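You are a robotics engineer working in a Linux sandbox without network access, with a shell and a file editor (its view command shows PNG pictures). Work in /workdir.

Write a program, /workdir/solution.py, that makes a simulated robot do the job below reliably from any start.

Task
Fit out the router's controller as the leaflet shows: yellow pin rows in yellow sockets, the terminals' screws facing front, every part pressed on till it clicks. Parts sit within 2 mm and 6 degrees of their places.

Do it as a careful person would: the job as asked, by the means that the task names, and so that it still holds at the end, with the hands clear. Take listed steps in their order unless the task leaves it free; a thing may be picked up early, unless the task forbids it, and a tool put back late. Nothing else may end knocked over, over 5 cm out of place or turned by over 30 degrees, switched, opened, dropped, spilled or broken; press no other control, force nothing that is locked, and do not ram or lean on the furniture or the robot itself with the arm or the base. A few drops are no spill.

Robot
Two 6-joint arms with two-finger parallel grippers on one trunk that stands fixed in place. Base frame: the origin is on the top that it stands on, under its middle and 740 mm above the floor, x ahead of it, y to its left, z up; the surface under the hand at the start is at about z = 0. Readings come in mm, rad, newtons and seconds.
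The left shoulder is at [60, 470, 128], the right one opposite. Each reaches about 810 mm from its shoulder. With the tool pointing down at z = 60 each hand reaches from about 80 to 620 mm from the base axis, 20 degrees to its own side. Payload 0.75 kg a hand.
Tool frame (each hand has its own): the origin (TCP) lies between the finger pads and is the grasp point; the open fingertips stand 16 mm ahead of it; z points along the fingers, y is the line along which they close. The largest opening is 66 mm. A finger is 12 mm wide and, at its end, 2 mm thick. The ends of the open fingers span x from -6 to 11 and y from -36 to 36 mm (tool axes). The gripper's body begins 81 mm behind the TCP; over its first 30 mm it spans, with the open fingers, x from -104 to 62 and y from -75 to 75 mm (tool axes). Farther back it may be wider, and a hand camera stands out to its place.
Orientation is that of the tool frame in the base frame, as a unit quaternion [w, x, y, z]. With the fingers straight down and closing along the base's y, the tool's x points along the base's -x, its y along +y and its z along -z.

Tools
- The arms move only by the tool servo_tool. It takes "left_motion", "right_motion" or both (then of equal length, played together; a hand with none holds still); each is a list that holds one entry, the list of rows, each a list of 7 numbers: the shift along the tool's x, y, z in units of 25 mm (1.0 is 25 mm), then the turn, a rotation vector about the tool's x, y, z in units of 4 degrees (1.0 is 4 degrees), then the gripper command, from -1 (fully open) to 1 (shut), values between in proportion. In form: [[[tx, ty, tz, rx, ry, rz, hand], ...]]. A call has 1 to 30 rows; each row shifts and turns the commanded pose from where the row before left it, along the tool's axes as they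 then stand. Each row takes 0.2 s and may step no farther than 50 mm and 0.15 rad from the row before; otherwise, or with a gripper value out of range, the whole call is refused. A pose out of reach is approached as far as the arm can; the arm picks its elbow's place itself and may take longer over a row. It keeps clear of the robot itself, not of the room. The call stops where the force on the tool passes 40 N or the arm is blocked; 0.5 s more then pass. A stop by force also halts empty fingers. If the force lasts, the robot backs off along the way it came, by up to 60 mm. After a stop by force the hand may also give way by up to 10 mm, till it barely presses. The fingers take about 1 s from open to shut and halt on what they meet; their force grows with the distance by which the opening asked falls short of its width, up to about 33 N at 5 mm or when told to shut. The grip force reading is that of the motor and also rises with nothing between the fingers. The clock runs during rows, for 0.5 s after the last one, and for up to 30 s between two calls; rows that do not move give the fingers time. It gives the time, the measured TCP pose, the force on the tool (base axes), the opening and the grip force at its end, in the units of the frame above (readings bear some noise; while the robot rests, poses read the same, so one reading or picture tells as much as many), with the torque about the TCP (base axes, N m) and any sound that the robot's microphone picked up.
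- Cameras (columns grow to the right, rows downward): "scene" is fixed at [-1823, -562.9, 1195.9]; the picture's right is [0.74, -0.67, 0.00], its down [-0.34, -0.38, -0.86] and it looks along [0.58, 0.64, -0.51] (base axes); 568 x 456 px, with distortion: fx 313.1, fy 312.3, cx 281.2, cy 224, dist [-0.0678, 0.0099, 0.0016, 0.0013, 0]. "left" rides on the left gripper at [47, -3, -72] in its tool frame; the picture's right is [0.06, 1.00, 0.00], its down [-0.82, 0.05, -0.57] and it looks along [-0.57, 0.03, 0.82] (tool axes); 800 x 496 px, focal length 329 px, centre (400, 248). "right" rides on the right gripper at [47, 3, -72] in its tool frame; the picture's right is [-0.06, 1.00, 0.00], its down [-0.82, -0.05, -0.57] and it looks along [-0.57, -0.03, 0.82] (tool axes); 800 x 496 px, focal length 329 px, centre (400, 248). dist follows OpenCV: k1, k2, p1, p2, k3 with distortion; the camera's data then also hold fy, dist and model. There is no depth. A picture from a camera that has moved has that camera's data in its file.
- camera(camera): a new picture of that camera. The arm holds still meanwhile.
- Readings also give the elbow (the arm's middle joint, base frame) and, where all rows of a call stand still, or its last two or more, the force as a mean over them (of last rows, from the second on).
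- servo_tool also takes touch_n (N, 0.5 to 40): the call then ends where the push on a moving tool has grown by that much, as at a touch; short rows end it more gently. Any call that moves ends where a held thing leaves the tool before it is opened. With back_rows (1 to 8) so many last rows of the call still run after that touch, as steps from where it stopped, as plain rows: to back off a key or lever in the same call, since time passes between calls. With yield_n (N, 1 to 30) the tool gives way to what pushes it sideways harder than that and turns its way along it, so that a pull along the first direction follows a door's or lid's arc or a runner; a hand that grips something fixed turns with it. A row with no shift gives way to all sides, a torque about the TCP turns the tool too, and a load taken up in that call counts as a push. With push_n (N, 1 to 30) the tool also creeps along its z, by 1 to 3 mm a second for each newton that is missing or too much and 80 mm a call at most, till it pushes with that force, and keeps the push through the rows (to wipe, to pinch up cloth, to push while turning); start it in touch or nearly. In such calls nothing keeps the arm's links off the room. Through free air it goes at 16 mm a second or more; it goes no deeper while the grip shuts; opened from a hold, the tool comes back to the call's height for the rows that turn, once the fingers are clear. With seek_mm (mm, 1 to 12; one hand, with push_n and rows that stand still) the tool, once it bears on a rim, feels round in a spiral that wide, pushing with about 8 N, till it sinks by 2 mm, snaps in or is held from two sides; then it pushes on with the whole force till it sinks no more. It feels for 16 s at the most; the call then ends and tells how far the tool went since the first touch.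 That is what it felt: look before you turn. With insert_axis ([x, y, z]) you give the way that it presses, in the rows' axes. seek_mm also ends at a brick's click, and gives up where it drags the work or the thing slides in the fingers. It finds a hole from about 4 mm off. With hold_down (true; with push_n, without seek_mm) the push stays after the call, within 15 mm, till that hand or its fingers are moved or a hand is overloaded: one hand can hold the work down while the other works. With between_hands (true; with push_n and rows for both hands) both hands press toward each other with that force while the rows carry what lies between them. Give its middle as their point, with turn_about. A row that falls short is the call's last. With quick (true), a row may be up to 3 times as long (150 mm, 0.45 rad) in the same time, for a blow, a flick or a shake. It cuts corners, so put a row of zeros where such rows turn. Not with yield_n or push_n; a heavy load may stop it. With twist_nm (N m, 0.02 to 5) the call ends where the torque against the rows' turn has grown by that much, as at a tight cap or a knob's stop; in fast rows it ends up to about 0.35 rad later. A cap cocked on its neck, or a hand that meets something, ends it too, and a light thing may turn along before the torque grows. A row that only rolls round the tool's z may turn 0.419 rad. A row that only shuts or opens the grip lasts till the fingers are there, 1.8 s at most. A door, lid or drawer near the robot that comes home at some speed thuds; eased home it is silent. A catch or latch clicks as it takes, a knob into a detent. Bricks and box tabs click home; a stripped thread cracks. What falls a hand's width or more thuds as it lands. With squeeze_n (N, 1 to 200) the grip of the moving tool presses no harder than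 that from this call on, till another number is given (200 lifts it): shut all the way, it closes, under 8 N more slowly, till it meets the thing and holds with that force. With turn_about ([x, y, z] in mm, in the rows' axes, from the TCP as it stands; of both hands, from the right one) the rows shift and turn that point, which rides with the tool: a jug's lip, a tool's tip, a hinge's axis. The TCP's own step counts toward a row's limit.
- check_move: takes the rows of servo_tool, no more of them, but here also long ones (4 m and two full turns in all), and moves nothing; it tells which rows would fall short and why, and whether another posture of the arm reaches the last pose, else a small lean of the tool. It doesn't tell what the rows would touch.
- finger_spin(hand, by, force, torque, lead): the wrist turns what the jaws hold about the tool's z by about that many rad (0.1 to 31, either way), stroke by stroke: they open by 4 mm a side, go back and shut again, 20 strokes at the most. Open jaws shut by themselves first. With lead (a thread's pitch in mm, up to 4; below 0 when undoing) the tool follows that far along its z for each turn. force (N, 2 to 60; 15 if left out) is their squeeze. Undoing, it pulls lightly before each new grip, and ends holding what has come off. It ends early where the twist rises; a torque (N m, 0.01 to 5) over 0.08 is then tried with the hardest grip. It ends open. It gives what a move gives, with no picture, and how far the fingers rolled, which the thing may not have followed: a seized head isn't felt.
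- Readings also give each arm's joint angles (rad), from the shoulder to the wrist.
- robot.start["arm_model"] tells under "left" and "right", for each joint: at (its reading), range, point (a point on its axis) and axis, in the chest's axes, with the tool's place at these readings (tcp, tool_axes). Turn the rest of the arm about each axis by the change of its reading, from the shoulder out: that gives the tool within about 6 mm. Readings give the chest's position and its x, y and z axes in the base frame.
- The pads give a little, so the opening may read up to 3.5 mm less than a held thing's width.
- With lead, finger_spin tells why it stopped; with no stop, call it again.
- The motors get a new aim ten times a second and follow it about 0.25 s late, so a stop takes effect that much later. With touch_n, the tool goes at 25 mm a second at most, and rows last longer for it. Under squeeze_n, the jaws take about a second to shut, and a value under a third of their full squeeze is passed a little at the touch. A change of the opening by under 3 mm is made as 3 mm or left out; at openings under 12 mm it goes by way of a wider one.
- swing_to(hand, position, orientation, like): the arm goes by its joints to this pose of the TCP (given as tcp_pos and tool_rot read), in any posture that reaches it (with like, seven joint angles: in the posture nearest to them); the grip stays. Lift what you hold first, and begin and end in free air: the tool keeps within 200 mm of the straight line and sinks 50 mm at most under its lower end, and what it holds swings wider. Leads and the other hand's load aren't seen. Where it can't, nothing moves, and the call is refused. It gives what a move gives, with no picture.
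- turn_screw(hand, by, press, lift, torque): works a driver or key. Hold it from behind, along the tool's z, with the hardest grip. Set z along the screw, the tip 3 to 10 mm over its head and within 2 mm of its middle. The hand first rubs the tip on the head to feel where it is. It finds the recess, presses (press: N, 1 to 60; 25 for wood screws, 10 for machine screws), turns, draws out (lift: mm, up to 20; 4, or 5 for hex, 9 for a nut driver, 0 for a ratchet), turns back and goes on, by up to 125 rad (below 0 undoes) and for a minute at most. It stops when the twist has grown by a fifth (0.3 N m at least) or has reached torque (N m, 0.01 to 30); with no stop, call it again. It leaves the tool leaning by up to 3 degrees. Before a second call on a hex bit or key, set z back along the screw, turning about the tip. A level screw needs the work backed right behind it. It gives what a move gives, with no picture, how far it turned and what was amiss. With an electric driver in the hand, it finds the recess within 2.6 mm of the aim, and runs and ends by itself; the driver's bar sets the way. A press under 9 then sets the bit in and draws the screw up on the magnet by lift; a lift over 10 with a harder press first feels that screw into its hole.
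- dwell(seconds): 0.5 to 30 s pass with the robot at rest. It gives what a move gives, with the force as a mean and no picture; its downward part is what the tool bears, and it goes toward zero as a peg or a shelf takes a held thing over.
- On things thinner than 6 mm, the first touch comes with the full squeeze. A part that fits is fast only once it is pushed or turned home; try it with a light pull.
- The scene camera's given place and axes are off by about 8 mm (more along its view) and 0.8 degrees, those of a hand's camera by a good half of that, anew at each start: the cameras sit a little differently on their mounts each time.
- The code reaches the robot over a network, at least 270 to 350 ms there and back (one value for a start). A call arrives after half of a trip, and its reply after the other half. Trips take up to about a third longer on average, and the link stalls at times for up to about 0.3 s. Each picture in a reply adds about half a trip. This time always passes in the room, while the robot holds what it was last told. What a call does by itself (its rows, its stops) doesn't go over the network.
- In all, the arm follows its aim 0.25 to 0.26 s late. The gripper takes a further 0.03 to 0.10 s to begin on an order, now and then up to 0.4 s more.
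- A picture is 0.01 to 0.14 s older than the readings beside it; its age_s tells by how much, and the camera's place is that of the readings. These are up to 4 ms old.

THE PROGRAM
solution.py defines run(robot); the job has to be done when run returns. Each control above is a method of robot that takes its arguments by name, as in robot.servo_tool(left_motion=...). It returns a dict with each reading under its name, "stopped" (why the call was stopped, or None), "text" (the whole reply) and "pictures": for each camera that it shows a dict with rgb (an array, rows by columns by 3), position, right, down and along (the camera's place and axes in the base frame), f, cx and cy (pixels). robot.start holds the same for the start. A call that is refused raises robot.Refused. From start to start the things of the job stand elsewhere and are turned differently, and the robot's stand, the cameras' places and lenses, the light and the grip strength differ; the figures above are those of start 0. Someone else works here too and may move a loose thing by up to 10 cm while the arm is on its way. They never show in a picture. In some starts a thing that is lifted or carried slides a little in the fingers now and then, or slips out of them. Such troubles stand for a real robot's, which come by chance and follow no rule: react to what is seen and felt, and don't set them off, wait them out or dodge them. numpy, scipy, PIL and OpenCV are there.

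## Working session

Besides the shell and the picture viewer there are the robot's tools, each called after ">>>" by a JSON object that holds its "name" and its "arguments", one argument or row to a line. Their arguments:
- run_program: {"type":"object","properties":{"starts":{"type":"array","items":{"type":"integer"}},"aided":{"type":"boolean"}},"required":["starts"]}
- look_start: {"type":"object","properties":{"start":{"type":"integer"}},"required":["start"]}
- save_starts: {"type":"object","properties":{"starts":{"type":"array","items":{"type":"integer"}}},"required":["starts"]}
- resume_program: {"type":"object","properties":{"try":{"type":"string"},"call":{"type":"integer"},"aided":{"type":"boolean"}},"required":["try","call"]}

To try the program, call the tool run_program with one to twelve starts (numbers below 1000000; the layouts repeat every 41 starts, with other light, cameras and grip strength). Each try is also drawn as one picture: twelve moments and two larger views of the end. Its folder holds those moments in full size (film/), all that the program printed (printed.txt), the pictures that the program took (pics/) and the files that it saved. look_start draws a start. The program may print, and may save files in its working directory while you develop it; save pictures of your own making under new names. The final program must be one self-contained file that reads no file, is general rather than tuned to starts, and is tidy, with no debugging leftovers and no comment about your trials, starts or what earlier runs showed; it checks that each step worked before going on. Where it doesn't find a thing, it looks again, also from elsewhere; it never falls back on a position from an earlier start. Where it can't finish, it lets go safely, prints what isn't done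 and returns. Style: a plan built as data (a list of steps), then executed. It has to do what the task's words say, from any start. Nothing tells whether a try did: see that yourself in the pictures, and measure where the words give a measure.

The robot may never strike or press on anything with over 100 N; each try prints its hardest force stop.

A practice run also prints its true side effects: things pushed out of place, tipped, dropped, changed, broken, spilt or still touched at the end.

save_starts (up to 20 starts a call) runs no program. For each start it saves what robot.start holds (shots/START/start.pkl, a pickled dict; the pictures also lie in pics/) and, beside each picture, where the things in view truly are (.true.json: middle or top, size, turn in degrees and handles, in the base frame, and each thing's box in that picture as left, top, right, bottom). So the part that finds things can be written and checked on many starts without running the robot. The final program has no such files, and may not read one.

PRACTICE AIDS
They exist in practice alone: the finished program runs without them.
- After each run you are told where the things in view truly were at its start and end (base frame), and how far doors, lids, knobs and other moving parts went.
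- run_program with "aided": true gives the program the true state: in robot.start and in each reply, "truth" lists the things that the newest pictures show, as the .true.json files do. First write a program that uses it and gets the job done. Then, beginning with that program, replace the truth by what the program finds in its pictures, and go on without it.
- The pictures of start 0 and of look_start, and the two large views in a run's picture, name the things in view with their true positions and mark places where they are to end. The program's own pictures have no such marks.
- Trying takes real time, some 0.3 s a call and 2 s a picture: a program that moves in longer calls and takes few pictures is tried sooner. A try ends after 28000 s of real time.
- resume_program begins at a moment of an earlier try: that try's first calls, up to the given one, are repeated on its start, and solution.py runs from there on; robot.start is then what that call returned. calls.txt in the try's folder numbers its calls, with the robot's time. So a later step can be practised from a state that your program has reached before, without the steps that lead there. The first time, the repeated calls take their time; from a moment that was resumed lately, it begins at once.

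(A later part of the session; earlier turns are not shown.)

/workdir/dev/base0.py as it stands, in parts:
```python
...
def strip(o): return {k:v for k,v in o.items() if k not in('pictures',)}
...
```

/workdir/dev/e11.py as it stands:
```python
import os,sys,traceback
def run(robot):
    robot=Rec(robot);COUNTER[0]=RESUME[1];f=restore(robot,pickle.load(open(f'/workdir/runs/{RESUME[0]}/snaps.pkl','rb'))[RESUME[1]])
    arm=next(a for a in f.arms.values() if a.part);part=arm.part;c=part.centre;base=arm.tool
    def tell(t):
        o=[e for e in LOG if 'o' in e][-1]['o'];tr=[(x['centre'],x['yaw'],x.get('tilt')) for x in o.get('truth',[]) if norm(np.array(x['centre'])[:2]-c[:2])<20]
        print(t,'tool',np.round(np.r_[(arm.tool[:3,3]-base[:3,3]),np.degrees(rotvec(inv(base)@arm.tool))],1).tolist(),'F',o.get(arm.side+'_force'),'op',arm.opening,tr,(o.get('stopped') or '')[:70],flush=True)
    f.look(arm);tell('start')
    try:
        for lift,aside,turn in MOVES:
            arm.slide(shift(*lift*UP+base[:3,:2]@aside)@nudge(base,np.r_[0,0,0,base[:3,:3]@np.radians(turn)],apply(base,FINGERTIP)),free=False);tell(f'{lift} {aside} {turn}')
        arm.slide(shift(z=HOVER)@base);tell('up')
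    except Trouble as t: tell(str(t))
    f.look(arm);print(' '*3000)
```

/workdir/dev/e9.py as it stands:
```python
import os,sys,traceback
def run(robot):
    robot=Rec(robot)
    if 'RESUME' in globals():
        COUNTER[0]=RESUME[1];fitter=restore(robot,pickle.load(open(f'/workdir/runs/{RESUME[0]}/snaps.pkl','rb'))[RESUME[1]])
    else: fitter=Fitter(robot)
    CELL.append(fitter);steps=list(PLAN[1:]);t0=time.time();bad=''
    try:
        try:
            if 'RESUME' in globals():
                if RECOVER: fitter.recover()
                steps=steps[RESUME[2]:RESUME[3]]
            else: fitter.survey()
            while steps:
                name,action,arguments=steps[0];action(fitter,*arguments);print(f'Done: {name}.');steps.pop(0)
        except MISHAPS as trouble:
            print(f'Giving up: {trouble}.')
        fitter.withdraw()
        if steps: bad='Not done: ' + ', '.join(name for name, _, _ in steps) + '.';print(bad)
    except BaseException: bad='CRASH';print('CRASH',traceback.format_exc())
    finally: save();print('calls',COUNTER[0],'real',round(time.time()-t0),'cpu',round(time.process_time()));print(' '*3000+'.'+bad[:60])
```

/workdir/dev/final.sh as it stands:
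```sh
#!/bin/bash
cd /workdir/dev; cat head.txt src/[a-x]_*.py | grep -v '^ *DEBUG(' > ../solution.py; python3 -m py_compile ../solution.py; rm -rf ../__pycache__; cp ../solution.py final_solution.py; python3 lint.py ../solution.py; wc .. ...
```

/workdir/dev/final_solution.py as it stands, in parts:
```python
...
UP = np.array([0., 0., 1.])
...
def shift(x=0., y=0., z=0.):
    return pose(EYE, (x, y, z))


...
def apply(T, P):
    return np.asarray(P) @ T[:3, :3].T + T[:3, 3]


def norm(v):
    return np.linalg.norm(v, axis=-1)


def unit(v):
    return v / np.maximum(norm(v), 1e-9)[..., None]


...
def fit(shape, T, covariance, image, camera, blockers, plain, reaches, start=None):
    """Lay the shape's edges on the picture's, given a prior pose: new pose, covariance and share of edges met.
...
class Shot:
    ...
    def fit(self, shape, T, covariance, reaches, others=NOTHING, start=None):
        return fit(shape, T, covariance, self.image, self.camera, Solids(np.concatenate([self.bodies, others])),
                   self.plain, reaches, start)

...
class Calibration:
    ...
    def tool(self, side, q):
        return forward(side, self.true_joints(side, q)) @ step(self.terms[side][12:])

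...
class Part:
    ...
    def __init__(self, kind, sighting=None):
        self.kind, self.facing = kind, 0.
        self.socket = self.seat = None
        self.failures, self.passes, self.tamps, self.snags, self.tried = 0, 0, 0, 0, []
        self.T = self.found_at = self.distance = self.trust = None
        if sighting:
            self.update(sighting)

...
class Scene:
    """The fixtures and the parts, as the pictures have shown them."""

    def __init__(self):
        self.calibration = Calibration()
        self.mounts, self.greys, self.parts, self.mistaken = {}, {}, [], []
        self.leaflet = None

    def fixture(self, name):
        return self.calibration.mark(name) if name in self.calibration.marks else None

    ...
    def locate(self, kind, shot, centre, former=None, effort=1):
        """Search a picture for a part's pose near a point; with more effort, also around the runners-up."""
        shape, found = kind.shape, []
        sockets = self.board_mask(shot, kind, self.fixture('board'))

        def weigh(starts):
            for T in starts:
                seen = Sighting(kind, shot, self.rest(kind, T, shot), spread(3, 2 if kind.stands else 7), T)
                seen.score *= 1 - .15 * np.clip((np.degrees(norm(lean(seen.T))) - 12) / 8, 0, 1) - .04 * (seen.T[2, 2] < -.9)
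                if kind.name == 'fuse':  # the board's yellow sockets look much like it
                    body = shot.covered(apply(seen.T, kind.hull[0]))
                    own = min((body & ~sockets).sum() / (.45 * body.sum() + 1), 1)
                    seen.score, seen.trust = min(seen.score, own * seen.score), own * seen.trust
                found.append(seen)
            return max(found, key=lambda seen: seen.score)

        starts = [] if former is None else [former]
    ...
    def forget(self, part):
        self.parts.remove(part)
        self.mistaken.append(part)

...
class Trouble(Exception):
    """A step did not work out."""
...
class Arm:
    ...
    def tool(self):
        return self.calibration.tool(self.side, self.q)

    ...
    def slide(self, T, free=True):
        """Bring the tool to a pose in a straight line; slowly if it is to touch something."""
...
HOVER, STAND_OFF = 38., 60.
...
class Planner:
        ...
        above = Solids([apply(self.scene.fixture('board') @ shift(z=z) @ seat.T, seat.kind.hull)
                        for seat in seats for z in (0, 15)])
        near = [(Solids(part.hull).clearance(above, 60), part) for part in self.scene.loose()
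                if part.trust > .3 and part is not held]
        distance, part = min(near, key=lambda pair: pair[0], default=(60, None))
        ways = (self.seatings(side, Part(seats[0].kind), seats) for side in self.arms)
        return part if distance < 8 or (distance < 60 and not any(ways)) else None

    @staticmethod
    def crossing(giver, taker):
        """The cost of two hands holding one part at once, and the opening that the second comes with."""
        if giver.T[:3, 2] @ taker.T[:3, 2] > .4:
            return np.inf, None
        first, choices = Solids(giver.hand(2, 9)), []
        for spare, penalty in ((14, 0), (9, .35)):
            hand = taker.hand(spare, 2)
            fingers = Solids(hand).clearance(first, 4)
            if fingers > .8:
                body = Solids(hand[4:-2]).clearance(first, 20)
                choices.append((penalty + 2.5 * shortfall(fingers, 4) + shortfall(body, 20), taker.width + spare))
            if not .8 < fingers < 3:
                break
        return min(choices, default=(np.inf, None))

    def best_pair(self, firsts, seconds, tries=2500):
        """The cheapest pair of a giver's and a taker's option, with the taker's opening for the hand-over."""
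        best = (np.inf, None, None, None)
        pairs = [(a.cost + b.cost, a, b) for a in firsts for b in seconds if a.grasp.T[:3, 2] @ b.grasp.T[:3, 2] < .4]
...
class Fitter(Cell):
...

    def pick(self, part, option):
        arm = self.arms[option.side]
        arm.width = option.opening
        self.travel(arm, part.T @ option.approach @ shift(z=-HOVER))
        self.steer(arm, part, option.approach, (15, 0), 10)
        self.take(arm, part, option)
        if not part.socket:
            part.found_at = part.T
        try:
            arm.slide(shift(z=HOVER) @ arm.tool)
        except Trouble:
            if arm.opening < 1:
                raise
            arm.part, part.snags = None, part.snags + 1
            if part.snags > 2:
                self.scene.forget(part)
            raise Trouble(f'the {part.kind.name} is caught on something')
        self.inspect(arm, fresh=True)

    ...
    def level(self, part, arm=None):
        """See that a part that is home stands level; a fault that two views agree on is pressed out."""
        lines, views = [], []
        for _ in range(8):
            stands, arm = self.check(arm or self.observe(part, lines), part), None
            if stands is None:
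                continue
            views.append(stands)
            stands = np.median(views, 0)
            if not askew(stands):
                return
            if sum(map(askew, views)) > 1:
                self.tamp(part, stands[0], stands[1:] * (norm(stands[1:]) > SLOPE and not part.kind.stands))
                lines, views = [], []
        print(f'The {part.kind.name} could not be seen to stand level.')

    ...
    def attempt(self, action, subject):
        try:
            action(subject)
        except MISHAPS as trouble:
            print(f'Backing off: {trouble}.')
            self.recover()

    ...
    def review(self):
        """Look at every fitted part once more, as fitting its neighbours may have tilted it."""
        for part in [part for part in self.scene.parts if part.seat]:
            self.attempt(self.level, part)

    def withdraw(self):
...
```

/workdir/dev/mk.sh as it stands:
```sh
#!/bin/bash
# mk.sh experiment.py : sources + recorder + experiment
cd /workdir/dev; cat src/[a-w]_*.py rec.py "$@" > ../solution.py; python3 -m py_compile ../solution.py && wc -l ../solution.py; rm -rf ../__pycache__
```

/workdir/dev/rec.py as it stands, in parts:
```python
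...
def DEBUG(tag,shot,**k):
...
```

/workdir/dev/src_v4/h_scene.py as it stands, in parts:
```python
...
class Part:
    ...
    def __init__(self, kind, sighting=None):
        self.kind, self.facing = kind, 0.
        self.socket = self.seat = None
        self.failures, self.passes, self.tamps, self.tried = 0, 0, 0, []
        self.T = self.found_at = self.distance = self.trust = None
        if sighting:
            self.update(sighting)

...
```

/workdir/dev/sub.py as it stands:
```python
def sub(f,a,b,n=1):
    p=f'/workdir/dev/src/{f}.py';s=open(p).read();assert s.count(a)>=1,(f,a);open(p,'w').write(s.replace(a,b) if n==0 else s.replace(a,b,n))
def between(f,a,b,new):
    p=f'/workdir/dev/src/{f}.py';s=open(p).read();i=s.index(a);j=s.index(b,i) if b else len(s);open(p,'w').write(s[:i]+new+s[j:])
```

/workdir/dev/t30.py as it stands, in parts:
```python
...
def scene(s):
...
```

>>> {"name": "resume_program", "arguments": {
  "try": "038_start64",
  "call": 37,
  "aided": true
}}

```text
start 64: the program ran to its end; ended at 138 s after 5 calls; force stops 1, the hardest at 40 N; side effects: board driver is still touched; picture: runs/061_start64/film.png
truly, at the start (base frame, mm): stepper driver middle [414.0, -104.0, 11.0], turned -122.0 degrees; stepper driver middle [329.0, -13.0, 20.0], turned -152.0 degrees; stepper driver middle [444.0, 274.0, 11.0], turned -32.0 degrees; relay middle [409.0, -49.0, 8.0], turned 9.0 degrees; motor terminal middle [368.0, 215.0, 21.0], turned -88.0 degrees; motor terminal middle [333.0, 222.0, 21.0], turned -82.0 degrees; motor terminal middle [365.0, 131.0, 21.0], turned -120.0 degrees; power terminal middle [268.0, 123.0, 16.0], turned 89.0 degrees; cover middle [332.0, -331.0, 8.0], turned 13.0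 degrees; fan middle [240.0, -221.0, 14.0], turned -84.0 degrees; speed knob middle [368.0, -214.0, 9.0], turned 121.0 degrees; controller leaflet middle [602.0, -97.0, 133.0], turned -93.0 degrees
truly, at the end (base frame, mm): stepper driver middle [414.0, -104.0, 11.0], turned -122.0 degrees; stepper driver middle [327.0, -10.0, 19.0], turned 113.0 degrees; relay middle [409.0, -49.0, 8.0], turned 9.0 degrees; cover middle [332.0, -331.0, 8.0], turned 13.0 degrees; fan middle [240.0, -221.0, 14.0], turned -84.0 degrees; speed knob middle [368.0, -214.0, 9.0], turned 121.0 degrees; controller leaflet middle [602.0, -97.0, 133.0], turned -93.0 degrees; rest button middle [275.0, -608.0, 21.0], turned -90.0 degrees; stop pin middle [330.0, -608.0, 26.0], turned -90.0 degrees; rest button middle [275.0, -660.0, 21.0], turned -90.0 degrees; stop pin middle [330.0, -660.0, 26.0], turned -90.0 degrees; heel post middle [385.0, -690.0, 31.0], turned -90.0 degrees; rest button middle [275.0, -712.0, 21.0], turned -90.0 degrees; stop pin middle [330.0, -712.0, 26.0], turned -90.0 degrees
```

```bash
cd /workdir/runs; cut -c1-250 $(ls -d 0*/ | tail -1)printed.txt | head -20
```

```text
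start tool [-0.3, 0.7, 0.2, -0.1, -0.1, -0.1] F None op 19.6 [([329.0, -13.0, 20.0], -151.0, 90)] 
5 (10, 0) (0, 0, 0) tool [-2.0, 4.2, -0.2, 0.0, -1.0, -0.1] F [8.3, -16.8, -14.9] op 19.6 [([328.0, -12.0, 18.0], 117.0, 105)] 
5 (-10, 0) (0, 0, 0) tool [1.3, -2.5, 0.5, 0.3, 2.1, -0.4] F [-14.2, 26.0, -1.0] op 19.6 [([329.0, -14.0, 21.0], -64.0, 78)] 
the left arm was held up tool [-2.7, 6.1, 0.8, 0.2, -0.5, -0.5] F [-7.4, 14.7, -0.1] op 19.6 [([328.0, -10.0, 19.0], 114.0, 108)] stopped in row 9 (left hand): the force on the tool passed its limit a
                                                                                                                                                                                                                                                          
```

```bash
cd /workdir/dev; cat > /tmp/resume.py <<'E'
RESUME=('038_start64',37)
Z=(0,0,0)
MOVES=[(h,(8*s,0),(0,-14*s,0)) for h in (10,12,14,16,18,20) for s in (1,-1)]
E
./mk.sh /tmp/resume.py e11.py
```

```text
2411 ../solution.py
```

>>> {"name": "resume_program", "arguments": {
  "try": "038_start64",
  "call": 37,
  "aided": true
}}

```text
start 64: the program ran to its end; ended at 132 s after 3 calls; force stops 0; side effects: board driver is still touched; picture: runs/062_start64/film.png
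truly, at the start (base frame, mm): stepper driver middle [414.0, -104.0, 11.0], turned -122.0 degrees; stepper driver middle [329.0, -13.0, 20.0], turned -152.0 degrees; stepper driver middle [444.0, 274.0, 11.0], turned -32.0 degrees; relay middle [409.0, -49.0, 8.0], turned 9.0 degrees; motor terminal middle [368.0, 215.0, 21.0], turned -88.0 degrees; motor terminal middle [333.0, 222.0, 21.0], turned -82.0 degrees; motor terminal middle [365.0, 131.0, 21.0], turned -120.0 degrees; power terminal middle [268.0, 123.0, 16.0], turned 89.0 degrees; cover middle [332.0, -331.0, 8.0], turned 13.0 degrees; fan middle [240.0, -221.0, 14.0], turned -84.0 degrees; speed knob middle [368.0, -214.0, 9.0], turned 121.0 degrees; controller leaflet middle [602.0, -97.0, 133.0], turned -93.0 degrees
truly, at the end (base frame, mm): stepper driver middle [328.0, -12.0, 18.0], turned 116.0 degrees; relay middle [409.0, -49.0, 8.0], turned 9.0 degrees; cover middle [332.0, -331.0, 8.0], turned 13.0 degrees; fan middle [240.0, -221.0, 14.0], turned -84.0 degrees; speed knob middle [368.0, -214.0, 9.0], turned 121.0 degrees; controller leaflet middle [602.0, -97.0, 133.0], turned -93.0 degrees; rest button middle [275.0, -608.0, 21.0], turned -90.0 degrees; stop pin middle [330.0, -608.0, 26.0], turned -90.0 degrees; rest button middle [275.0, -660.0, 21.0], turned -90.0 degrees; stop pin middle [330.0, -660.0, 26.0], turned -90.0 degrees; heel post middle [385.0, -690.0, 31.0], turned -90.0 degrees; rest button middle [275.0, -712.0, 21.0], turned -90.0 degrees; stop pin middle [330.0, -712.0, 26.0], turned -90.0 degrees
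```

```bash
cd /workdir/runs; cut -c1-250 $(ls -d 0*/ | tail -1)printed.txt | head -20
```

```text
start tool [-0.3, 0.7, 0.2, -0.1, -0.1, -0.1] F None op 19.6 [([329.0, -13.0, 20.0], -151.0, 90)] 
10 (8, 0) (0, -14, 0) tool [-3.4, 7.5, -0.0, 0.1, -14.3, -0.2] F [11.4, -23.3, -15.6] op 19.6 [([328.0, -12.0, 18.0], 116.0, 105)] 
the left arm does not reach tool [-3.4, 7.5, -0.0, 0.1, -14.3, -0.2] F [11.4, -23.3, -15.6] op 19.6 [([328.0, -12.0, 18.0], 116.0, 105)] 
                                                                                                                                                                                                                                                          
```

```bash
cd /workdir/dev; cat > /tmp/resume.py <<'E'
RESUME=('038_start64',37)
Z=(0,0,0)
MOVES=[(h,(8*s,0),Z) for h in (10,12,14,16,18,20) for s in (1,-1)]
E
./mk.sh /tmp/resume.py e11.py
```

```text
2411 ../solution.py
```

>>> {"name": "resume_program", "arguments": {
  "try": "038_start64",
  "call": 37,
  "aided": true
}}

```text
start 64: the program ran to its end; ended at 171 s after 15 calls; force stops 0; side effects: board driver is still touched; picture: runs/063_start64/film.png
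truly, at the start (base frame, mm): stepper driver middle [414.0, -104.0, 11.0], turned -122.0 degrees; stepper driver middle [329.0, -13.0, 20.0], turned -152.0 degrees; stepper driver middle [444.0, 274.0, 11.0], turned -32.0 degrees; relay middle [409.0, -49.0, 8.0], turned 9.0 degrees; motor terminal middle [368.0, 215.0, 21.0], turned -88.0 degrees; motor terminal middle [333.0, 222.0, 21.0], turned -82.0 degrees; motor terminal middle [365.0, 131.0, 21.0], turned -120.0 degrees; power terminal middle [268.0, 123.0, 16.0], turned 89.0 degrees; cover middle [332.0, -331.0, 8.0], turned 13.0 degrees; fan middle [240.0, -221.0, 14.0], turned -84.0 degrees; speed knob middle [368.0, -214.0, 9.0], turned 121.0 degrees; controller leaflet middle [602.0, -97.0, 133.0], turned -93.0 degrees
truly, at the end (base frame, mm): stepper driver middle [414.0, -104.0, 11.0], turned -122.0 degrees; stepper driver middle [330.0, -16.0, 53.0], turned 114.0 degrees; relay middle [409.0, -49.0, 8.0], turned 9.0 degrees; cover middle [332.0, -331.0, 8.0], turned 13.0 degrees; fan middle [240.0, -221.0, 14.0], turned -84.0 degrees; speed knob middle [368.0, -214.0, 9.0], turned 121.0 degrees; controller leaflet middle [602.0, -97.0, 133.0], turned -93.0 degrees; rest button middle [275.0, -608.0, 21.0], turned -90.0 degrees; stop pin middle [330.0, -608.0, 26.0], turned -90.0 degrees; rest button middle [275.0, -660.0, 21.0], turned -90.0 degrees; stop pin middle [330.0, -660.0, 26.0], turned -90.0 degrees; heel post middle [385.0, -690.0, 31.0], turned -90.0 degrees; rest button middle [275.0, -712.0, 21.0], turned -90.0 degrees; stop pin middle [330.0, -712.0, 26.0], turned -90.0 degrees
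```

```bash
cd /workdir/runs; cut -c1-250 $(ls -d 0*/ | tail -1)printed.txt | head -20
```

```text
start tool [-0.3, 0.7, 0.2, -0.1, -0.1, -0.1] F None op 19.6 [([329.0, -13.0, 20.0], -151.0, 90)] 
10 (8, 0) (0, 0, 0) tool [-2.0, 4.0, 0.0, 0.1, -0.2, 0.0] F [12.5, -25.2, -13.3] op 19.6 [([328.0, -12.0, 18.0], 117.0, 105)] 
10 (-8, 0) (0, 0, 0) tool [0.9, -1.6, 1.0, 0.3, 2.0, -0.5] F [-8.7, 15.6, -1.2] op 19.6 [([329.0, -14.0, 20.0], -63.0, 83)] 
12 (8, 0) (0, 0, 0) tool [-2.4, 4.5, 0.8, 0.0, -0.0, -0.2] F [12.8, -23.5, -13.0] op 19.6 [([328.0, -11.0, 18.0], 116.0, 106)] 
12 (-8, 0) (0, 0, 0) tool [1.2, -2.6, 2.3, 0.2, 1.9, -0.5] F [-3.1, 6.8, 2.1] op 19.6 [([329.0, -14.0, 21.0], -65.0, 76)] 
14 (8, 0) (0, 0, 0) tool [-2.9, 5.6, 1.9, 0.2, 0.3, -0.2] F [7.6, -14.3, -16.4] op 19.6 [([328.0, -11.0, 19.0], 115.0, 108)] 
14 (-8, 0) (0, 0, 0) tool [1.6, -3.6, 4.1, 0.2, 1.7, -0.2] F [-13.1, 23.4, -7.9] op 19.6 [([330.0, -15.0, 23.0], -67.0, 68)] 
16 (8, 0) (0, 0, 0) tool [-2.8, 7.9, 16.4, 0.0, 0.0, -0.1] F [8.3, -17.6, -0.4] op 19.6 [([327.0, -8.0, 32.0], 113.0, 106)] 
16 (-8, 0) (0, 0, 0) tool [3.2, -7.1, 16.2, 0.0, 0.1, 0.1] F [-9.2, 17.2, -0.8] op 19.6 [([333.0, -23.0, 32.0], 113.0, 106)] 
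18 (8, 0) (0, 0, 0) tool [-2.1, 8.9, 18.8, 0.1, 0.4, -0.3] F [1.6, -2.2, -4.3] op 19.6 [([328.0, -7.0, 35.0], 113.0, 105)] 
18 (-8, 0) (0, 0, 0) tool [3.2, -8.4, 18.9, -0.2, -0.0, -0.1] F [-5.5, 11.0, -0.6] op 19.6 [([333.0, -25.0, 35.0], 114.0, 106)] 
20 (8, 0) (0, 0, 0) tool [-2.4, 8.4, 19.6, -0.0, -0.1, -0.2] F [9.3, -17.6, -1.1] op 19.6 [([328.0, -8.0, 36.0], 113.0, 106)] 
20 (-8, 0) (0, 0, 0) tool [3.5, -8.0, 20.5, 0.0, 0.0, -0.3] F [-9.8, 19.3, -1.3] op 19.6 [([334.0, -24.0, 36.0], 113.0, 106)] 
up tool [0.0, 0.2, 37.1, -0.2, 0.0, -0.1] F [2.7, -6.5, 0.7] op 19.6 [([330.0, -16.0, 53.0], 114.0, 106)] 
                                                                                                                                                                                                                                                          
```

```bash
cd /workdir/dev; cat > /tmp/resume.py <<'E'
RESUME=('056_start1056',37)
Z=(0,0,0)
MOVES=[(h,a,Z) for h in (10,12,14,16,18) for a in ((8,0),(-8,0),(0,8),(0,-8))]
E
./mk.sh /tmp/resume.py e11.py
```

```text
2411 ../solution.py
```

>>> {"name": "resume_program", "arguments": {
  "try": "056_start1056",
  "call": 37,
  "aided": true
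}}

```text
start 1056: the program ran to its end; ended at 130 s after 3 calls; force stops 0; side effects: none; picture: runs/064_start1056/film.png
truly, at the start (base frame, mm): stepper driver middle [416.0, -26.0, 11.0], turned -48.0 degrees; stepper driver middle [362.0, 12.0, 11.0], turned -111.0 degrees; processor module middle [284.0, -58.0, 19.0], turned -22.0 degrees; fuse middle [254.0, 190.0, 12.0], turned 87.0 degrees; motor terminal middle [320.0, 153.0, 21.0], turned -119.0 degrees; motor terminal middle [254.0, 90.0, 21.0], turned -87.0 degrees; motor terminal middle [326.0, 99.0, 21.0], turned -122.0 degrees; cover middle [305.0, -363.0, 8.0], turned -130.0 degrees; fan middle [399.0, -186.0, 14.0], turned 100.0 degrees; controller leaflet middle [551.0, -156.0, 133.0], turned -92.0 degrees
truly, at the end (base frame, mm): stepper driver middle [416.0, -26.0, 11.0], turned -48.0 degrees; stepper driver middle [362.0, 12.0, 11.0], turned -111.0 degrees; processor module middle [285.0, -63.0, 22.0], turned -3.0 degrees; fuse middle [254.0, 190.0, 12.0], turned 87.0 degrees; motor terminal middle [320.0, 153.0, 21.0], turned -119.0 degrees; motor terminal middle [254.0, 90.0, 21.0], turned -87.0 degrees; motor terminal middle [326.0, 99.0, 21.0], turned -122.0 degrees; cover middle [305.0, -363.0, 8.0], turned -130.0 degrees; fan middle [399.0, -186.0, 14.0], turned 100.0 degrees; speed knob middle [19.0, -172.0, 9.0], turned -17.0 degrees; controller leaflet middle [551.0, -156.0, 133.0], turned -92.0 degrees
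```

```bash
cd /workdir/runs; cut -c1-250 $(ls -d 0*/ | tail -1)printed.txt | head -23; cd ../dev; sed -i "s/056_start1056/038_start64/" /tmp/resume.py; ./mk.sh /tmp/resume.py e11.py
```

```text
start tool [1.7, -4.8, -0.4, -0.9, 0.3, -1.8] F None op 12.5 [([284.0, -63.0, 20.0], -5.0, 7)] 
the right arm was held up tool [6.6, -7.3, 9.1, -1.4, 0.4, -1.9] F [2.0, 3.6, 0.2] op 0.0 [([285.0, -63.0, 22.0], -3.0, 10)] stopped in row 8 (right hand): the held thing left the tool; the comma
                                                                                                                                                                                                                                                          
2411 ../solution.py
```

>>> {"name": "resume_program", "arguments": {
  "try": "038_start64",
  "call": 37,
  "aided": true
}}

```text
start 64: the program ran to its end; ended at 193 s after 23 calls; force stops 0; side effects: board driver is still touched; picture: runs/065_start64/film.png
truly, at the start (base frame, mm): stepper driver middle [414.0, -104.0, 11.0], turned -122.0 degrees; stepper driver middle [329.0, -13.0, 20.0], turned -152.0 degrees; stepper driver middle [444.0, 274.0, 11.0], turned -32.0 degrees; relay middle [409.0, -49.0, 8.0], turned 9.0 degrees; motor terminal middle [368.0, 215.0, 21.0], turned -88.0 degrees; motor terminal middle [333.0, 222.0, 21.0], turned -82.0 degrees; motor terminal middle [365.0, 131.0, 21.0], turned -120.0 degrees; power terminal middle [268.0, 123.0, 16.0], turned 89.0 degrees; cover middle [332.0, -331.0, 8.0], turned 13.0 degrees; fan middle [240.0, -221.0, 14.0], turned -84.0 degrees; speed knob middle [368.0, -214.0, 9.0], turned 121.0 degrees; controller leaflet middle [602.0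, -97.0, 133.0], turned -93.0 degrees
truly, at the end (base frame, mm): stepper driver middle [414.0, -104.0, 11.0], turned -122.0 degrees; stepper driver middle [331.0, -16.0, 54.0], turned 114.0 degrees; relay middle [409.0, -49.0, 8.0], turned 9.0 degrees; cover middle [332.0, -331.0, 8.0], turned 13.0 degrees; fan middle [240.0, -221.0, 14.0], turned -84.0 degrees; speed knob middle [368.0, -214.0, 9.0], turned 121.0 degrees; controller leaflet middle [602.0, -97.0, 133.0], turned -93.0 degrees; rest button middle [275.0, -608.0, 21.0], turned -90.0 degrees; stop pin middle [330.0, -608.0, 26.0], turned -90.0 degrees; rest button middle [275.0, -660.0, 21.0], turned -90.0 degrees; stop pin middle [330.0, -660.0, 26.0], turned -90.0 degrees; heel post middle [385.0, -690.0, 31.0], turned -90.0 degrees; rest button middle [275.0, -712.0, 21.0], turned -90.0 degrees; stop pin middle [330.0, -712.0, 26.0], turned -90.0 degrees
```

```bash
cd /workdir/runs; cut -c1-250 $(ls -d 0*/ | tail -1)printed.txt | head -23
```

```text
start tool [-0.3, 0.7, 0.2, -0.1, -0.1, -0.1] F None op 19.6 [([329.0, -13.0, 20.0], -151.0, 90)] 
10 (8, 0) (0, 0, 0) tool [-2.0, 4.0, 0.0, 0.1, -0.3, -0.1] F [10.4, -21.5, -14.8] op 19.6 [([328.0, -12.0, 18.0], 117.0, 105)] 
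10 (-8, 0) (0, 0, 0) tool [0.9, -1.6, 1.0, 0.2, 2.0, -0.5] F [-8.8, 15.9, -1.2] op 19.6 [([329.0, -14.0, 20.0], -63.0, 83)] 
10 (0, 8) (0, 0, 0) tool [0.2, -0.6, 1.2, 0.5, 0.4, 0.1] F [0.6, -8.2, -12.3] op 19.6 [([329.0, -14.0, 20.0], -62.0, 85)] 
10 (0, -8) (0, 0, 0) tool [-0.5, 0.4, 1.4, -0.4, 0.2, -0.8] F [14.0, -18.4, -7.1] op 19.6 [([329.0, -13.0, 20.0], 142.0, 90)] 
12 (8, 0) (0, 0, 0) tool [-2.6, 5.0, 1.1, 0.1, 0.1, -0.1] F [5.1, -8.8, -15.0] op 19.6 [([328.0, -11.0, 19.0], 114.0, 107)] 
12 (-8, 0) (0, 0, 0) tool [1.4, -3.1, 3.4, 0.3, 1.8, -0.1] F [-5.2, 8.6, -1.3] op 19.6 [([329.0, -15.0, 22.0], -67.0, 72)] 
12 (0, 8) (0, 0, 0) tool [0.6, -1.0, 4.1, 0.5, 0.3, 0.3] F [8.8, -26.3, -6.2] op 19.6 [([329.0, -14.0, 22.0], -66.0, 79)] 
12 (0, -8) (0, 0, 0) tool [-1.0, 1.4, 4.2, -0.5, 0.6, -0.7] F [15.0, -20.5, -3.9] op 19.6 [([328.0, -12.0, 21.0], -170.0, 90)] 
14 (8, 0) (0, 0, 0) tool [-2.8, 6.0, 3.8, 0.2, 0.2, -0.1] F [6.5, -13.2, -15.0] op 19.6 [([327.0, -10.0, 20.0], 113.0, 106)] 
14 (-8, 0) (0, 0, 0) tool [3.5, -7.9, 13.9, -0.1, -0.0, 0.2] F [-8.1, 15.0, -1.6] op 19.6 [([334.0, -24.0, 30.0], 114.0, 105)] 
14 (0, 8) (0, 0, 0) tool [8.0, 3.4, 13.7, 0.1, 0.0, -0.2] F [7.9, -14.4, -2.3] op 19.6 [([338.0, -13.0, 30.0], 114.0, 105)] 
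14 (0, -8) (0, 0, 0) tool [-7.8, -1.6, 14.9, -0.1, 0.3, -0.1] F [-2.7, 6.6, -3.7] op 19.6 [([322.0, -17.0, 31.0], 114.0, 105)] 
16 (8, 0) (0, 0, 0) tool [-2.5, 9.0, 15.5, 0.2, 0.1, -0.0] F [3.8, -9.0, -1.6] op 19.6 [([328.0, -7.0, 32.0], 113.0, 105)] 
16 (-8, 0) (0, 0, 0) tool [3.2, -7.2, 16.1, 0.1, 0.1, -0.2] F [-9.2, 16.4, -1.7] op 19.6 [([333.0, -23.0, 32.0], 113.0, 105)] 
16 (0, 8) (0, 0, 0) tool [7.8, 2.8, 15.9, 0.1, 0.1, 0.2] F [8.5, -15.7, -0.8] op 19.6 [([338.0, -13.0, 32.0], 113.0, 105)] 
16 (0, -8) (0, 0, 0) tool [-7.9, -2.9, 15.1, 0.0, -0.2, 0.1] F [9.8, -17.8, 0.1] op 19.6 [([322.0, -19.0, 32.0], 113.0, 105)] 
18 (8, 0) (0, 0, 0) tool [-2.7, 8.1, 18.1, 0.0, 0.0, -0.2] F [9.8, -18.4, 0.5] op 19.6 [([328.0, -8.0, 35.0], 114.0, 105)] 
18 (-8, 0) (0, 0, 0) tool [4.0, -8.6, 18.7, 0.0, -0.0, -0.0] F [-9.8, 18.0, -1.9] op 19.6 [([334.0, -25.0, 35.0], 114.0, 105)] 
18 (0, 8) (0, 0, 0) tool [7.8, 3.0, 18.1, 0.0, 0.2, 0.1] F [3.2, -4.6, -3.5] op 19.6 [([338.0, -13.0, 34.0], 113.0, 105)] 
18 (0, -8) (0, 0, 0) tool [-7.8, -3.0, 18.4, -0.2, 0.0, -0.2] F [4.1, -7.2, -2.4] op 19.6 [([322.0, -19.0, 35.0], 114.0, 105)] 
up tool [0.7, 0.0, 37.3, 0.0, 0.1, 0.0] F [0.5, 0.0, -1.6] op 19.6 [([331.0, -16.0, 54.0], 114.0, 105)] 
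                                                                                                                                                                                                                                                          
```

```bash
cd /workdir/dev; cat > /tmp/resume.py <<'E'
RESUME=('056_start1056',52)
Z=(0,0,0)
MOVES=[(h,a,Z) for h in (4,6,8,10,12,14) for a in ((8,0),(-8,0),(0,8),(0,-8))]
E
./mk.sh /tmp/resume.py e11.py
```

```text
2411 ../solution.py
```

>>> {"name": "resume_program", "arguments": {
  "try": "056_start1056",
  "call": 52,
  "aided": true
}}

```text
start 1056: the program ran to its end; ended at 175 s after 6 calls; force stops 0; side effects: none; picture: runs/066_start1056/film.png
truly, at the start (base frame, mm): stepper driver middle [416.0, -26.0, 11.0], turned -48.0 degrees; stepper driver middle [362.0, 12.0, 11.0], turned -111.0 degrees; processor module middle [284.0, -58.0, 19.0], turned -22.0 degrees; fuse middle [254.0, 190.0, 12.0], turned 87.0 degrees; motor terminal middle [320.0, 153.0, 21.0], turned -119.0 degrees; motor terminal middle [254.0, 90.0, 21.0], turned -87.0 degrees; motor terminal middle [326.0, 99.0, 21.0], turned -122.0 degrees; cover middle [305.0, -363.0, 8.0], turned -130.0 degrees; fan middle [399.0, -186.0, 14.0], turned 100.0 degrees; controller leaflet middle [551.0, -156.0, 133.0], turned -92.0 degrees
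truly, at the end (base frame, mm): stepper driver middle [416.0, -26.0, 11.0], turned -48.0 degrees; stepper driver middle [227.0, 30.0, 11.0], turned -89.0 degrees; stepper driver middle [362.0, 12.0, 11.0], turned -111.0 degrees; processor module middle [284.0, -64.0, 20.0], turned -4.0 degrees; fuse middle [254.0, 190.0, 12.0], turned 87.0 degrees; motor terminal middle [320.0, 153.0, 21.0], turned -119.0 degrees; motor terminal middle [254.0, 90.0, 21.0], turned -87.0 degrees; motor terminal middle [326.0, 99.0, 21.0], turned -122.0 degrees; power terminal middle [220.0, 67.0, 21.0], turned -90.0 degrees; cover middle [305.0, -363.0, 8.0], turned -130.0 degrees; controller leaflet middle [551.0, -156.0, 133.0], turned -92.0 degrees
```

```bash
cd /workdir/runs; cut -c1-250 $(ls -d 0*/ | tail -1)printed.txt | head -27
```

```text
start tool [-0.1, 0.1, 0.3, 0.0, -0.0, -0.0] F None op 12.5 [([285.0, -63.0, 22.0], -3.0, 8)] 
4 (8, 0) (0, 0, 0) tool [-0.4, -0.3, 0.1, -0.2, -0.5, 0.4] F [15.0, 20.6, -6.2] op 12.5 [([284.0, -63.0, 22.0], -3.0, 8)] 
4 (-8, 0) (0, 0, 0) tool [0.3, 0.6, 0.9, 0.6, 0.9, -0.5] F [-12.6, -14.6, -0.3] op 12.5 [([284.0, -63.0, 22.0], -3.0, 9)] 
4 (0, 8) (0, 0, 0) tool [-0.1, 1.1, 0.9, 1.4, 0.5, 0.3] F [-8.7, -19.3, 6.4] op 12.5 [([284.0, -63.0, 22.0], -4.0, 9)] 
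the right arm was held up tool [-0.7, -7.6, 4.7, -0.1, 0.1, 0.6] F [1.6, 4.1, 0.8] op 0.0 [([284.0, -64.0, 20.0], -4.0, 0)] stopped in row 10 (right hand): the held thing left the tool; the comm
                                                                                                                                                                                                                                                          
```

```bash
cd /workdir/dev; cat > /tmp/resume.py <<'E'
RESUME=('056_start1056',52)
Z=(0,0,0)
MOVES=[(h,(8*(-1)**h,0),Z) for h in range(6,22)]
E
./mk.sh /tmp/resume.py e11.py
```

```text
2411 ../solution.py
```

>>> {"name": "resume_program", "arguments": {
  "try": "056_start1056",
  "call": 52,
  "aided": true
}}

```text
start 1056: the program ran to its end; ended at 218 s after 19 calls; force stops 0; side effects: board processor is still touched; picture: runs/067_start1056/film.png
truly, at the start (base frame, mm): stepper driver middle [416.0, -26.0, 11.0], turned -48.0 degrees; stepper driver middle [362.0, 12.0, 11.0], turned -111.0 degrees; processor module middle [284.0, -58.0, 19.0], turned -22.0 degrees; fuse middle [254.0, 190.0, 12.0], turned 87.0 degrees; motor terminal middle [320.0, 153.0, 21.0], turned -119.0 degrees; motor terminal middle [254.0, 90.0, 21.0], turned -87.0 degrees; motor terminal middle [326.0, 99.0, 21.0], turned -122.0 degrees; cover middle [305.0, -363.0, 8.0], turned -130.0 degrees; fan middle [399.0, -186.0, 14.0], turned 100.0 degrees; controller leaflet middle [551.0, -156.0, 133.0], turned -92.0 degrees
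truly, at the end (base frame, mm): stepper driver middle [416.0, -26.0, 11.0], turned -48.0 degrees; stepper driver middle [227.0, 30.0, 11.0], turned -89.0 degrees; stepper driver middle [362.0, 12.0, 11.0], turned -111.0 degrees; processor module middle [284.0, -63.0, 58.0], turned -3.0 degrees; fuse middle [254.0, 190.0, 12.0], turned 87.0 degrees; motor terminal middle [320.0, 153.0, 21.0], turned -119.0 degrees; motor terminal middle [254.0, 90.0, 21.0], turned -87.0 degrees; motor terminal middle [326.0, 99.0, 21.0], turned -122.0 degrees; power terminal middle [220.0, 67.0, 21.0], turned -90.0 degrees; cover middle [305.0, -363.0, 8.0], turned -130.0 degrees; controller leaflet middle [551.0, -156.0, 133.0], turned -92.0 degrees
```

```bash
cd /workdir/runs; cut -c1-250 $(ls -d 0*/ | tail -1)printed.txt | head -27; cd ../dev; sed -i "s/,52)/,68)/" /tmp/resume.py; ./mk.sh /tmp/resume.py e11.py
```

```text
start tool [-0.1, 0.1, 0.3, 0.0, -0.0, -0.0] F None op 12.5 [([285.0, -63.0, 22.0], -3.0, 8)] 
6 (8, 0) (0, 0, 0) tool [-0.4, -0.3, -0.0, -0.2, -0.5, 0.3] F [13.6, 17.6, -10.1] op 12.5 [([284.0, -63.0, 22.0], -3.0, 8)] 
7 (-8, 0) (0, 0, 0) tool [0.4, 0.7, 1.0, 0.7, 1.0, -0.4] F [-6.1, -3.3, 4.0] op 12.5 [([284.0, -63.0, 23.0], -3.0, 9)] 
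8 (8, 0) (0, 0, 0) tool [-0.1, -0.8, 1.5, -0.3, -0.6, 0.5] F [12.2, 14.9, -12.2] op 12.5 [([284.0, -64.0, 23.0], -4.0, 7)] 
9 (-8, 0) (0, 0, 0) tool [1.6, -0.2, 3.5, 0.6, 0.9, -0.7] F [-11.1, -12.4, -4.0] op 12.5 [([285.0, -64.0, 25.0], -3.0, 11)] 
10 (8, 0) (0, 0, 0) tool [-8.2, 0.2, 9.4, 0.2, 0.2, -0.2] F [4.4, 8.9, -2.5] op 12.5 [([276.0, -63.0, 31.0], -3.0, 10)] 
11 (-8, 0) (0, 0, 0) tool [8.0, -0.7, 9.8, -0.0, 0.1, -0.1] F [-5.4, -10.1, -0.1] op 12.5 [([292.0, -64.0, 31.0], -3.0, 10)] 
12 (8, 0) (0, 0, 0) tool [-8.1, -0.2, 10.8, -0.0, 0.3, -0.1] F [7.6, 13.5, -1.0] op 12.5 [([276.0, -63.0, 32.0], -3.0, 11)] 
13 (-8, 0) (0, 0, 0) tool [8.4, -0.5, 11.8, 0.0, 0.1, -0.1] F [-6.1, -9.2, -0.4] op 12.5 [([292.0, -64.0, 33.0], -3.0, 10)] 
14 (8, 0) (0, 0, 0) tool [-7.5, 0.5, 13.9, 0.0, 0.1, -0.1] F [4.5, 7.8, -3.7] op 12.5 [([276.0, -63.0, 35.0], -3.0, 10)] 
15 (-8, 0) (0, 0, 0) tool [7.6, -0.5, 14.1, 0.1, 0.1, -0.3] F [-7.1, -12.3, -1.0] op 12.5 [([292.0, -64.0, 35.0], -3.0, 10)] 
16 (8, 0) (0, 0, 0) tool [-9.1, 0.7, 15.4, 0.1, 0.2, 0.1] F [6.9, 13.4, -2.0] op 12.5 [([275.0, -62.0, 37.0], -4.0, 10)] 
17 (-8, 0) (0, 0, 0) tool [8.0, -0.7, 15.4, 0.1, 0.0, -0.1] F [-7.4, -11.8, -0.8] op 12.5 [([292.0, -64.0, 37.0], -4.0, 10)] 
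18 (8, 0) (0, 0, 0) tool [-7.9, 0.5, 18.0, 0.1, 0.1, -0.1] F [8.2, 14.0, -1.1] op 12.5 [([276.0, -63.0, 39.0], -3.0, 10)] 
19 (-8, 0) (0, 0, 0) tool [8.2, -0.2, 17.9, -0.1, -0.1, -0.1] F [-0.9, 1.3, 1.9] op 12.5 [([292.0, -63.0, 39.0], -3.0, 10)] 
20 (8, 0) (0, 0, 0) tool [-8.7, 0.0, 19.5, -0.1, 0.1, -0.0] F [5.5, 9.2, -3.6] op 12.5 [([275.0, -63.0, 41.0], -4.0, 10)] 
21 (-8, 0) (0, 0, 0) tool [7.1, -1.0, 19.3, 0.3, -0.0, -0.0] F [-2.5, -4.1, 1.6] op 12.5 [([291.0, -64.0, 40.0], -4.0, 10)] 
up tool [-0.1, 0.1, 36.4, 0.0, -0.1, -0.1] F [5.5, 9.4, 1.2] op 12.5 [([284.0, -63.0, 58.0], -3.0, 10)] 
                                                                                                                                                                                                                                                          
2411 ../solution.py
```

>>> {"name": "resume_program", "arguments": {
  "try": "056_start1056",
  "call": 68,
  "aided": true
}}

```text
start 1056: the program ran to its end; ended at 255 s after 19 calls; force stops 0; side effects: board processor is still touched; picture: runs/068_start1056/film.png
truly, at the start (base frame, mm): stepper driver middle [416.0, -26.0, 11.0], turned -48.0 degrees; stepper driver middle [362.0, 12.0, 11.0], turned -111.0 degrees; processor module middle [284.0, -58.0, 19.0], turned -22.0 degrees; fuse middle [254.0, 190.0, 12.0], turned 87.0 degrees; motor terminal middle [320.0, 153.0, 21.0], turned -119.0 degrees; motor terminal middle [254.0, 90.0, 21.0], turned -87.0 degrees; motor terminal middle [326.0, 99.0, 21.0], turned -122.0 degrees; cover middle [305.0, -363.0, 8.0], turned -130.0 degrees; fan middle [399.0, -186.0, 14.0], turned 100.0 degrees; controller leaflet middle [551.0,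 -156.0, 133.0], turned -92.0 degrees
truly, at the end (base frame, mm): stepper driver middle [416.0, -26.0, 11.0], turned -48.0 degrees; stepper driver middle [227.0, 30.0, 11.0], turned -89.0 degrees; stepper driver middle [362.0, 12.0, 11.0], turned -111.0 degrees; processor module middle [289.0, -63.0, 56.0], turned -1.0 degrees; fuse middle [254.0, 190.0, 12.0], turned 87.0 degrees; motor terminal middle [320.0, 153.0, 21.0], turned -119.0 degrees; motor terminal middle [254.0, 90.0, 21.0], turned -87.0 degrees; motor terminal middle [326.0, 99.0, 21.0], turned -122.0 degrees; power terminal middle [220.0, 67.0, 21.0], turned -90.0 degrees; cover middle [305.0, -363.0, 8.0], turned -130.0 degrees; controller leaflet middle [551.0, -156.0, 133.0], turned -92.0 degrees
```

```bash
cd /workdir/runs; cut -c1-250 $(ls -d 0*/ | tail -1)printed.txt | head -27
```

```text
start tool [0.2, 0.4, 0.1, 0.1, -0.0, -0.1] F None op 43.9 [([285.0, -64.0, 24.0], 0.0, 12)] 
6 (8, 0) (0, 0, 0) tool [-2.3, -0.5, 2.5, 0.0, -0.8, -1.0] F [10.6, 26.8, -7.1] op 38.0 [([286.0, -65.0, 24.0], 0.0, 14)] 
7 (-8, 0) (0, 0, 0) tool [-1.9, 1.4, 3.2, -0.8, 1.5, 0.4] F [-5.8, -12.9, 6.4] op 38.0 [([286.0, -64.0, 25.0], -2.0, 16)] 
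8 (8, 0) (0, 0, 0) tool [-2.3, -0.7, 2.5, 0.2, -0.8, -1.3] F [8.3, 20.4, -13.4] op 38.0 [([286.0, -65.0, 25.0], 0.0, 13)] 
9 (-8, 0) (0, 0, 0) tool [-1.8, 1.3, 3.4, -0.9, 1.6, 0.3] F [-7.8, -16.8, 2.1] op 38.0 [([286.0, -64.0, 25.0], -2.0, 16)] 
10 (8, 0) (0, 0, 0) tool [-3.7, -1.9, 7.6, 0.0, -0.8, -1.3] F [7.9, 23.0, -3.8] op 38.0 [([284.0, -65.0, 30.0], 1.0, 11)] 
11 (-8, 0) (0, 0, 0) tool [-0.2, 7.7, 10.8, 0.1, -0.1, -0.2] F [-7.1, -13.4, -0.6] op 38.0 [([288.0, -56.0, 33.0], 0.0, 11)] 
12 (8, 0) (0, 0, 0) tool [0.2, -7.2, 10.2, -0.2, 0.2, -0.1] F [5.0, 11.1, -2.9] op 38.0 [([289.0, -71.0, 32.0], 0.0, 12)] 
13 (-8, 0) (0, 0, 0) tool [0.2, 8.2, 13.0, -0.0, 0.0, 0.2] F [-6.5, -12.7, -0.7] op 38.0 [([288.0, -56.0, 35.0], -1.0, 11)] 
14 (8, 0) (0, 0, 0) tool [0.2, -8.4, 12.4, -0.2, 0.3, 0.1] F [5.6, 10.1, -2.1] op 38.0 [([288.0, -72.0, 35.0], 0.0, 12)] 
15 (-8, 0) (0, 0, 0) tool [0.2, 7.3, 15.0, 0.0, 0.0, -0.0] F [-7.5, -13.6, 0.2] op 38.0 [([288.0, -57.0, 37.0], 0.0, 11)] 
16 (8, 0) (0, 0, 0) tool [0.9, -7.6, 13.6, -0.1, 0.2, -0.0] F [7.4, 14.5, -1.3] op 38.0 [([289.0, -72.0, 36.0], 0.0, 12)] 
17 (-8, 0) (0, 0, 0) tool [0.2, 7.5, 17.4, 0.0, -0.1, -0.1] F [-6.7, -12.4, -0.4] op 38.0 [([288.0, -56.0, 39.0], 0.0, 11)] 
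18 (8, 0) (0, 0, 0) tool [0.1, -9.0, 16.0, -0.3, 0.5, 0.1] F [1.4, 3.4, -3.9] op 38.0 [([288.0, -73.0, 38.0], -1.0, 12)] 
19 (-8, 0) (0, 0, 0) tool [-0.1, 8.0, 18.8, 0.1, -0.1, 0.1] F [-4.9, -12.0, -1.1] op 38.0 [([288.0, -56.0, 41.0], -1.0, 11)] 
20 (8, 0) (0, 0, 0) tool [1.3, -7.9, 17.9, -0.1, 0.3, -0.3] F [7.2, 15.6, -1.1] op 38.0 [([289.0, -72.0, 40.0], 0.0, 12)] 
21 (-8, 0) (0, 0, 0) tool [0.5, 7.6, 21.4, 0.0, 0.0, -0.1] F [-7.1, -13.2, -1.0] op 38.0 [([289.0, -56.0, 43.0], 0.0, 11)] 
up tool [1.0, 0.8, 33.3, -0.2, 0.2, 0.0] F [3.4, 6.4, -0.6] op 38.0 [([289.0, -63.0, 56.0], -1.0, 12)] 
                                                                                                                                                                                                                                                          
```

```bash
cd /workdir/runs; grep -c 'could not be seen' 0[3-6]*/printed.txt | grep -v ':0'; grep -h 'could not be seen' 0[3-6]*/printed.txt | sort | uniq -c; echo; grep -h 'STANDS' 0[45]*/printed.txt | awk '{print $3, ($NF=="None")}' | sort | uniq -c; python3 - <<'E'
import glob,re,collections
runs=collections.Counter()
for f in glob.glob('0[345]*/printed.txt'):
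    n=0
    for l in open(f):
        if 'STANDS' in l:
            if l.strip().endswith('None'): n+=1
            else:
                if n>2: print(f,l.strip()[:60],n)
                runs[n]+=1;n=0
print(runs)
E
```

```text
059_start2032/printed.txt:1
      1 The driver could not be seen to stand level.

     29 cover 0
    184 driver 0
     29 fan 0
     58 fuse 0
     29 knob 0
     59 module 0
    174 motor 0
     58 power 0
     58 relay 0
Counter({0: 1142})
```

```bash
cd /workdir/dev; cp -r src /tmp/src_059; cat > ed_tmp.py <<'E'
from sub import *
sub('l_job','''    def pick(self, part, option):
''','''    @staticmethod
    def work_loose(arm):
        """Rock a gripped part to and fro under a growing pull, till it comes up."""
        start, aside = arm.tool, 8 * unit(np.cross(arm.tool[:3, 1], UP))
        for pull in range(6, 24):
            arm.slide(shift(*pull * UP + (pull > 6) * (-1) ** pull * aside) @ start, free=False)
            DEBUG('rocked', None, pull=pull, rise=arm.tool[2, 3] - start[2, 3], opening=arm.opening)
            if arm.tool[2, 3] - start[2, 3] > .65 * pull:
                break

    def pick(self, part, option):
''')
sub('l_job','''        try:
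            arm.slide(shift(z=HOVER) @ arm.tool)
        except Trouble:
            if arm.opening < 1:
                raise
            arm.part, part.snags = None, part.snags + 1
            if part.snags > 2:
                self.scene.forget(part)
''','''        place, above = part.centre, shift(z=HOVER) @ arm.tool
        snags = sum(norm(other - place) < 15 for other in self.scene.snags)
        try:
            if snags:
                self.work_loose(arm)
            arm.slide(above)
        except Trouble:
            self.scene.snags.append(place)
            if arm.opening < 1:
                raise
            arm.part = None
            if snags > 1:
                self.scene.forget(part)
''')
sub('l_job','''            if stands is None:
                continue
            views.append(stands)
''','''            if stands is None and len(lines) > 3 and not views:
                part.seat = None
                raise Trouble(f'the {part.kind.name} is not in its place')
            if stands is None:
                continue
            views.append(stands)
''')
sub('l_job','''        """Look at every fitted part once more, as fitting its neighbours may have tilted it."""
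        for part in [part for part in self.scene.parts if part.seat]:
            self.attempt(self.level, part)
''','''        """Look at every fitted part once more, as fitting its neighbours may have tilted it; fit again what is missing."""
        fitted = [part for part in self.scene.parts if part.seat]
        for part in fitted:
            self.attempt(self.level, part)
        for part in fitted:
            self.fit(part.kind.name)
''')
sub('h_scene','''        self.failures, self.passes, self.tamps, self.snags, self.tried = 0, 0, 0, 0, []
''','''        self.failures, self.passes, self.tamps, self.tried = 0, 0, 0, []
''')
sub('h_scene','''    """The fixtures and the parts, as the pictures have shown them."""
''','''    """The fixtures and the parts, as the pictures have shown them; snags are the places where a part didn't come up."""
''')
sub('h_scene','''        self.mounts, self.greys, self.parts, self.mistaken = {}, {}, [], []
''','''        self.mounts, self.greys, self.parts, self.mistaken, self.snags = {}, {}, [], [], []
''')
sub('h_scene','''                    seen.score, seen.trust = min(seen.score, own * seen.score), own * seen.trust
''','''                    seen.score, seen.trust = min(seen.score, own * seen.score), own * seen.trust
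                if any(norm(apply(seen.T, shape.middle) - place) < 14 for place in fitted):
                    seen.score, seen.trust = min(seen.score, 0.), 0.
''')
sub('h_scene','''        shape, found = kind.shape, []
        sockets =''','''        shape, found, fitted = kind.shape, [], [part.centre for part in self.parts if part.seat and part.kind is kind]
        sockets =''')
E
python3 ed_tmp.py; grep -n 'class Sighting' -A32 src/*.py | cut -c1-170; ./final.sh; ./mk.sh e9.py
```

```text
src/f_search.py:83:class Sighting:
src/f_search.py-84-    """A part's pose fitted to one picture, and how well the picture bears it out."""
src/f_search.py-85-
src/f_search.py-86-    def __init__(self, kind, shot, T, covariance, start=None, others=NOTHING, reach=14):
src/f_search.py-87-        shape = kind.shape
src/f_search.py-88-        self.distance = norm(apply(T, shape.middle) - shot.camera[:3, 3])
src/f_search.py-89-        first = int(np.clip(shape.radius * FOCAL / self.distance / 11, 4, reach))
src/f_search.py-90-        self.T, _, self.edges = shot.fit(shape, T, covariance, (*range(first, 2, -2), 3, 2, 2, 2), others, start)
src/f_search.py-91-        merit, area, self.share = agreement(shape, self.T, shot)
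src/f_search.py-92-        self.score = merit * (1 + .8 * self.edges)
src/f_search.py-93-        self.match = np.clip(merit / (area + 20) / kind.vivid, 0, 1)
src/f_search.py-94-        self.trust = self.edges * self.match * min(.4 + .75 * self.share, 1)
twice MERIT
twice MATERIAL
  2364  14894 119122 ../solution.py
2438 ../solution.py
```

```bash
cd /workdir/dev; sed 's/steps=list(PLAN\[1:\])/steps=list(PLAN[1:3])+[PLAN[7]]/' e9.py > e12.py; ./mk.sh e12.py
```

```text
2438 ../solution.py
```

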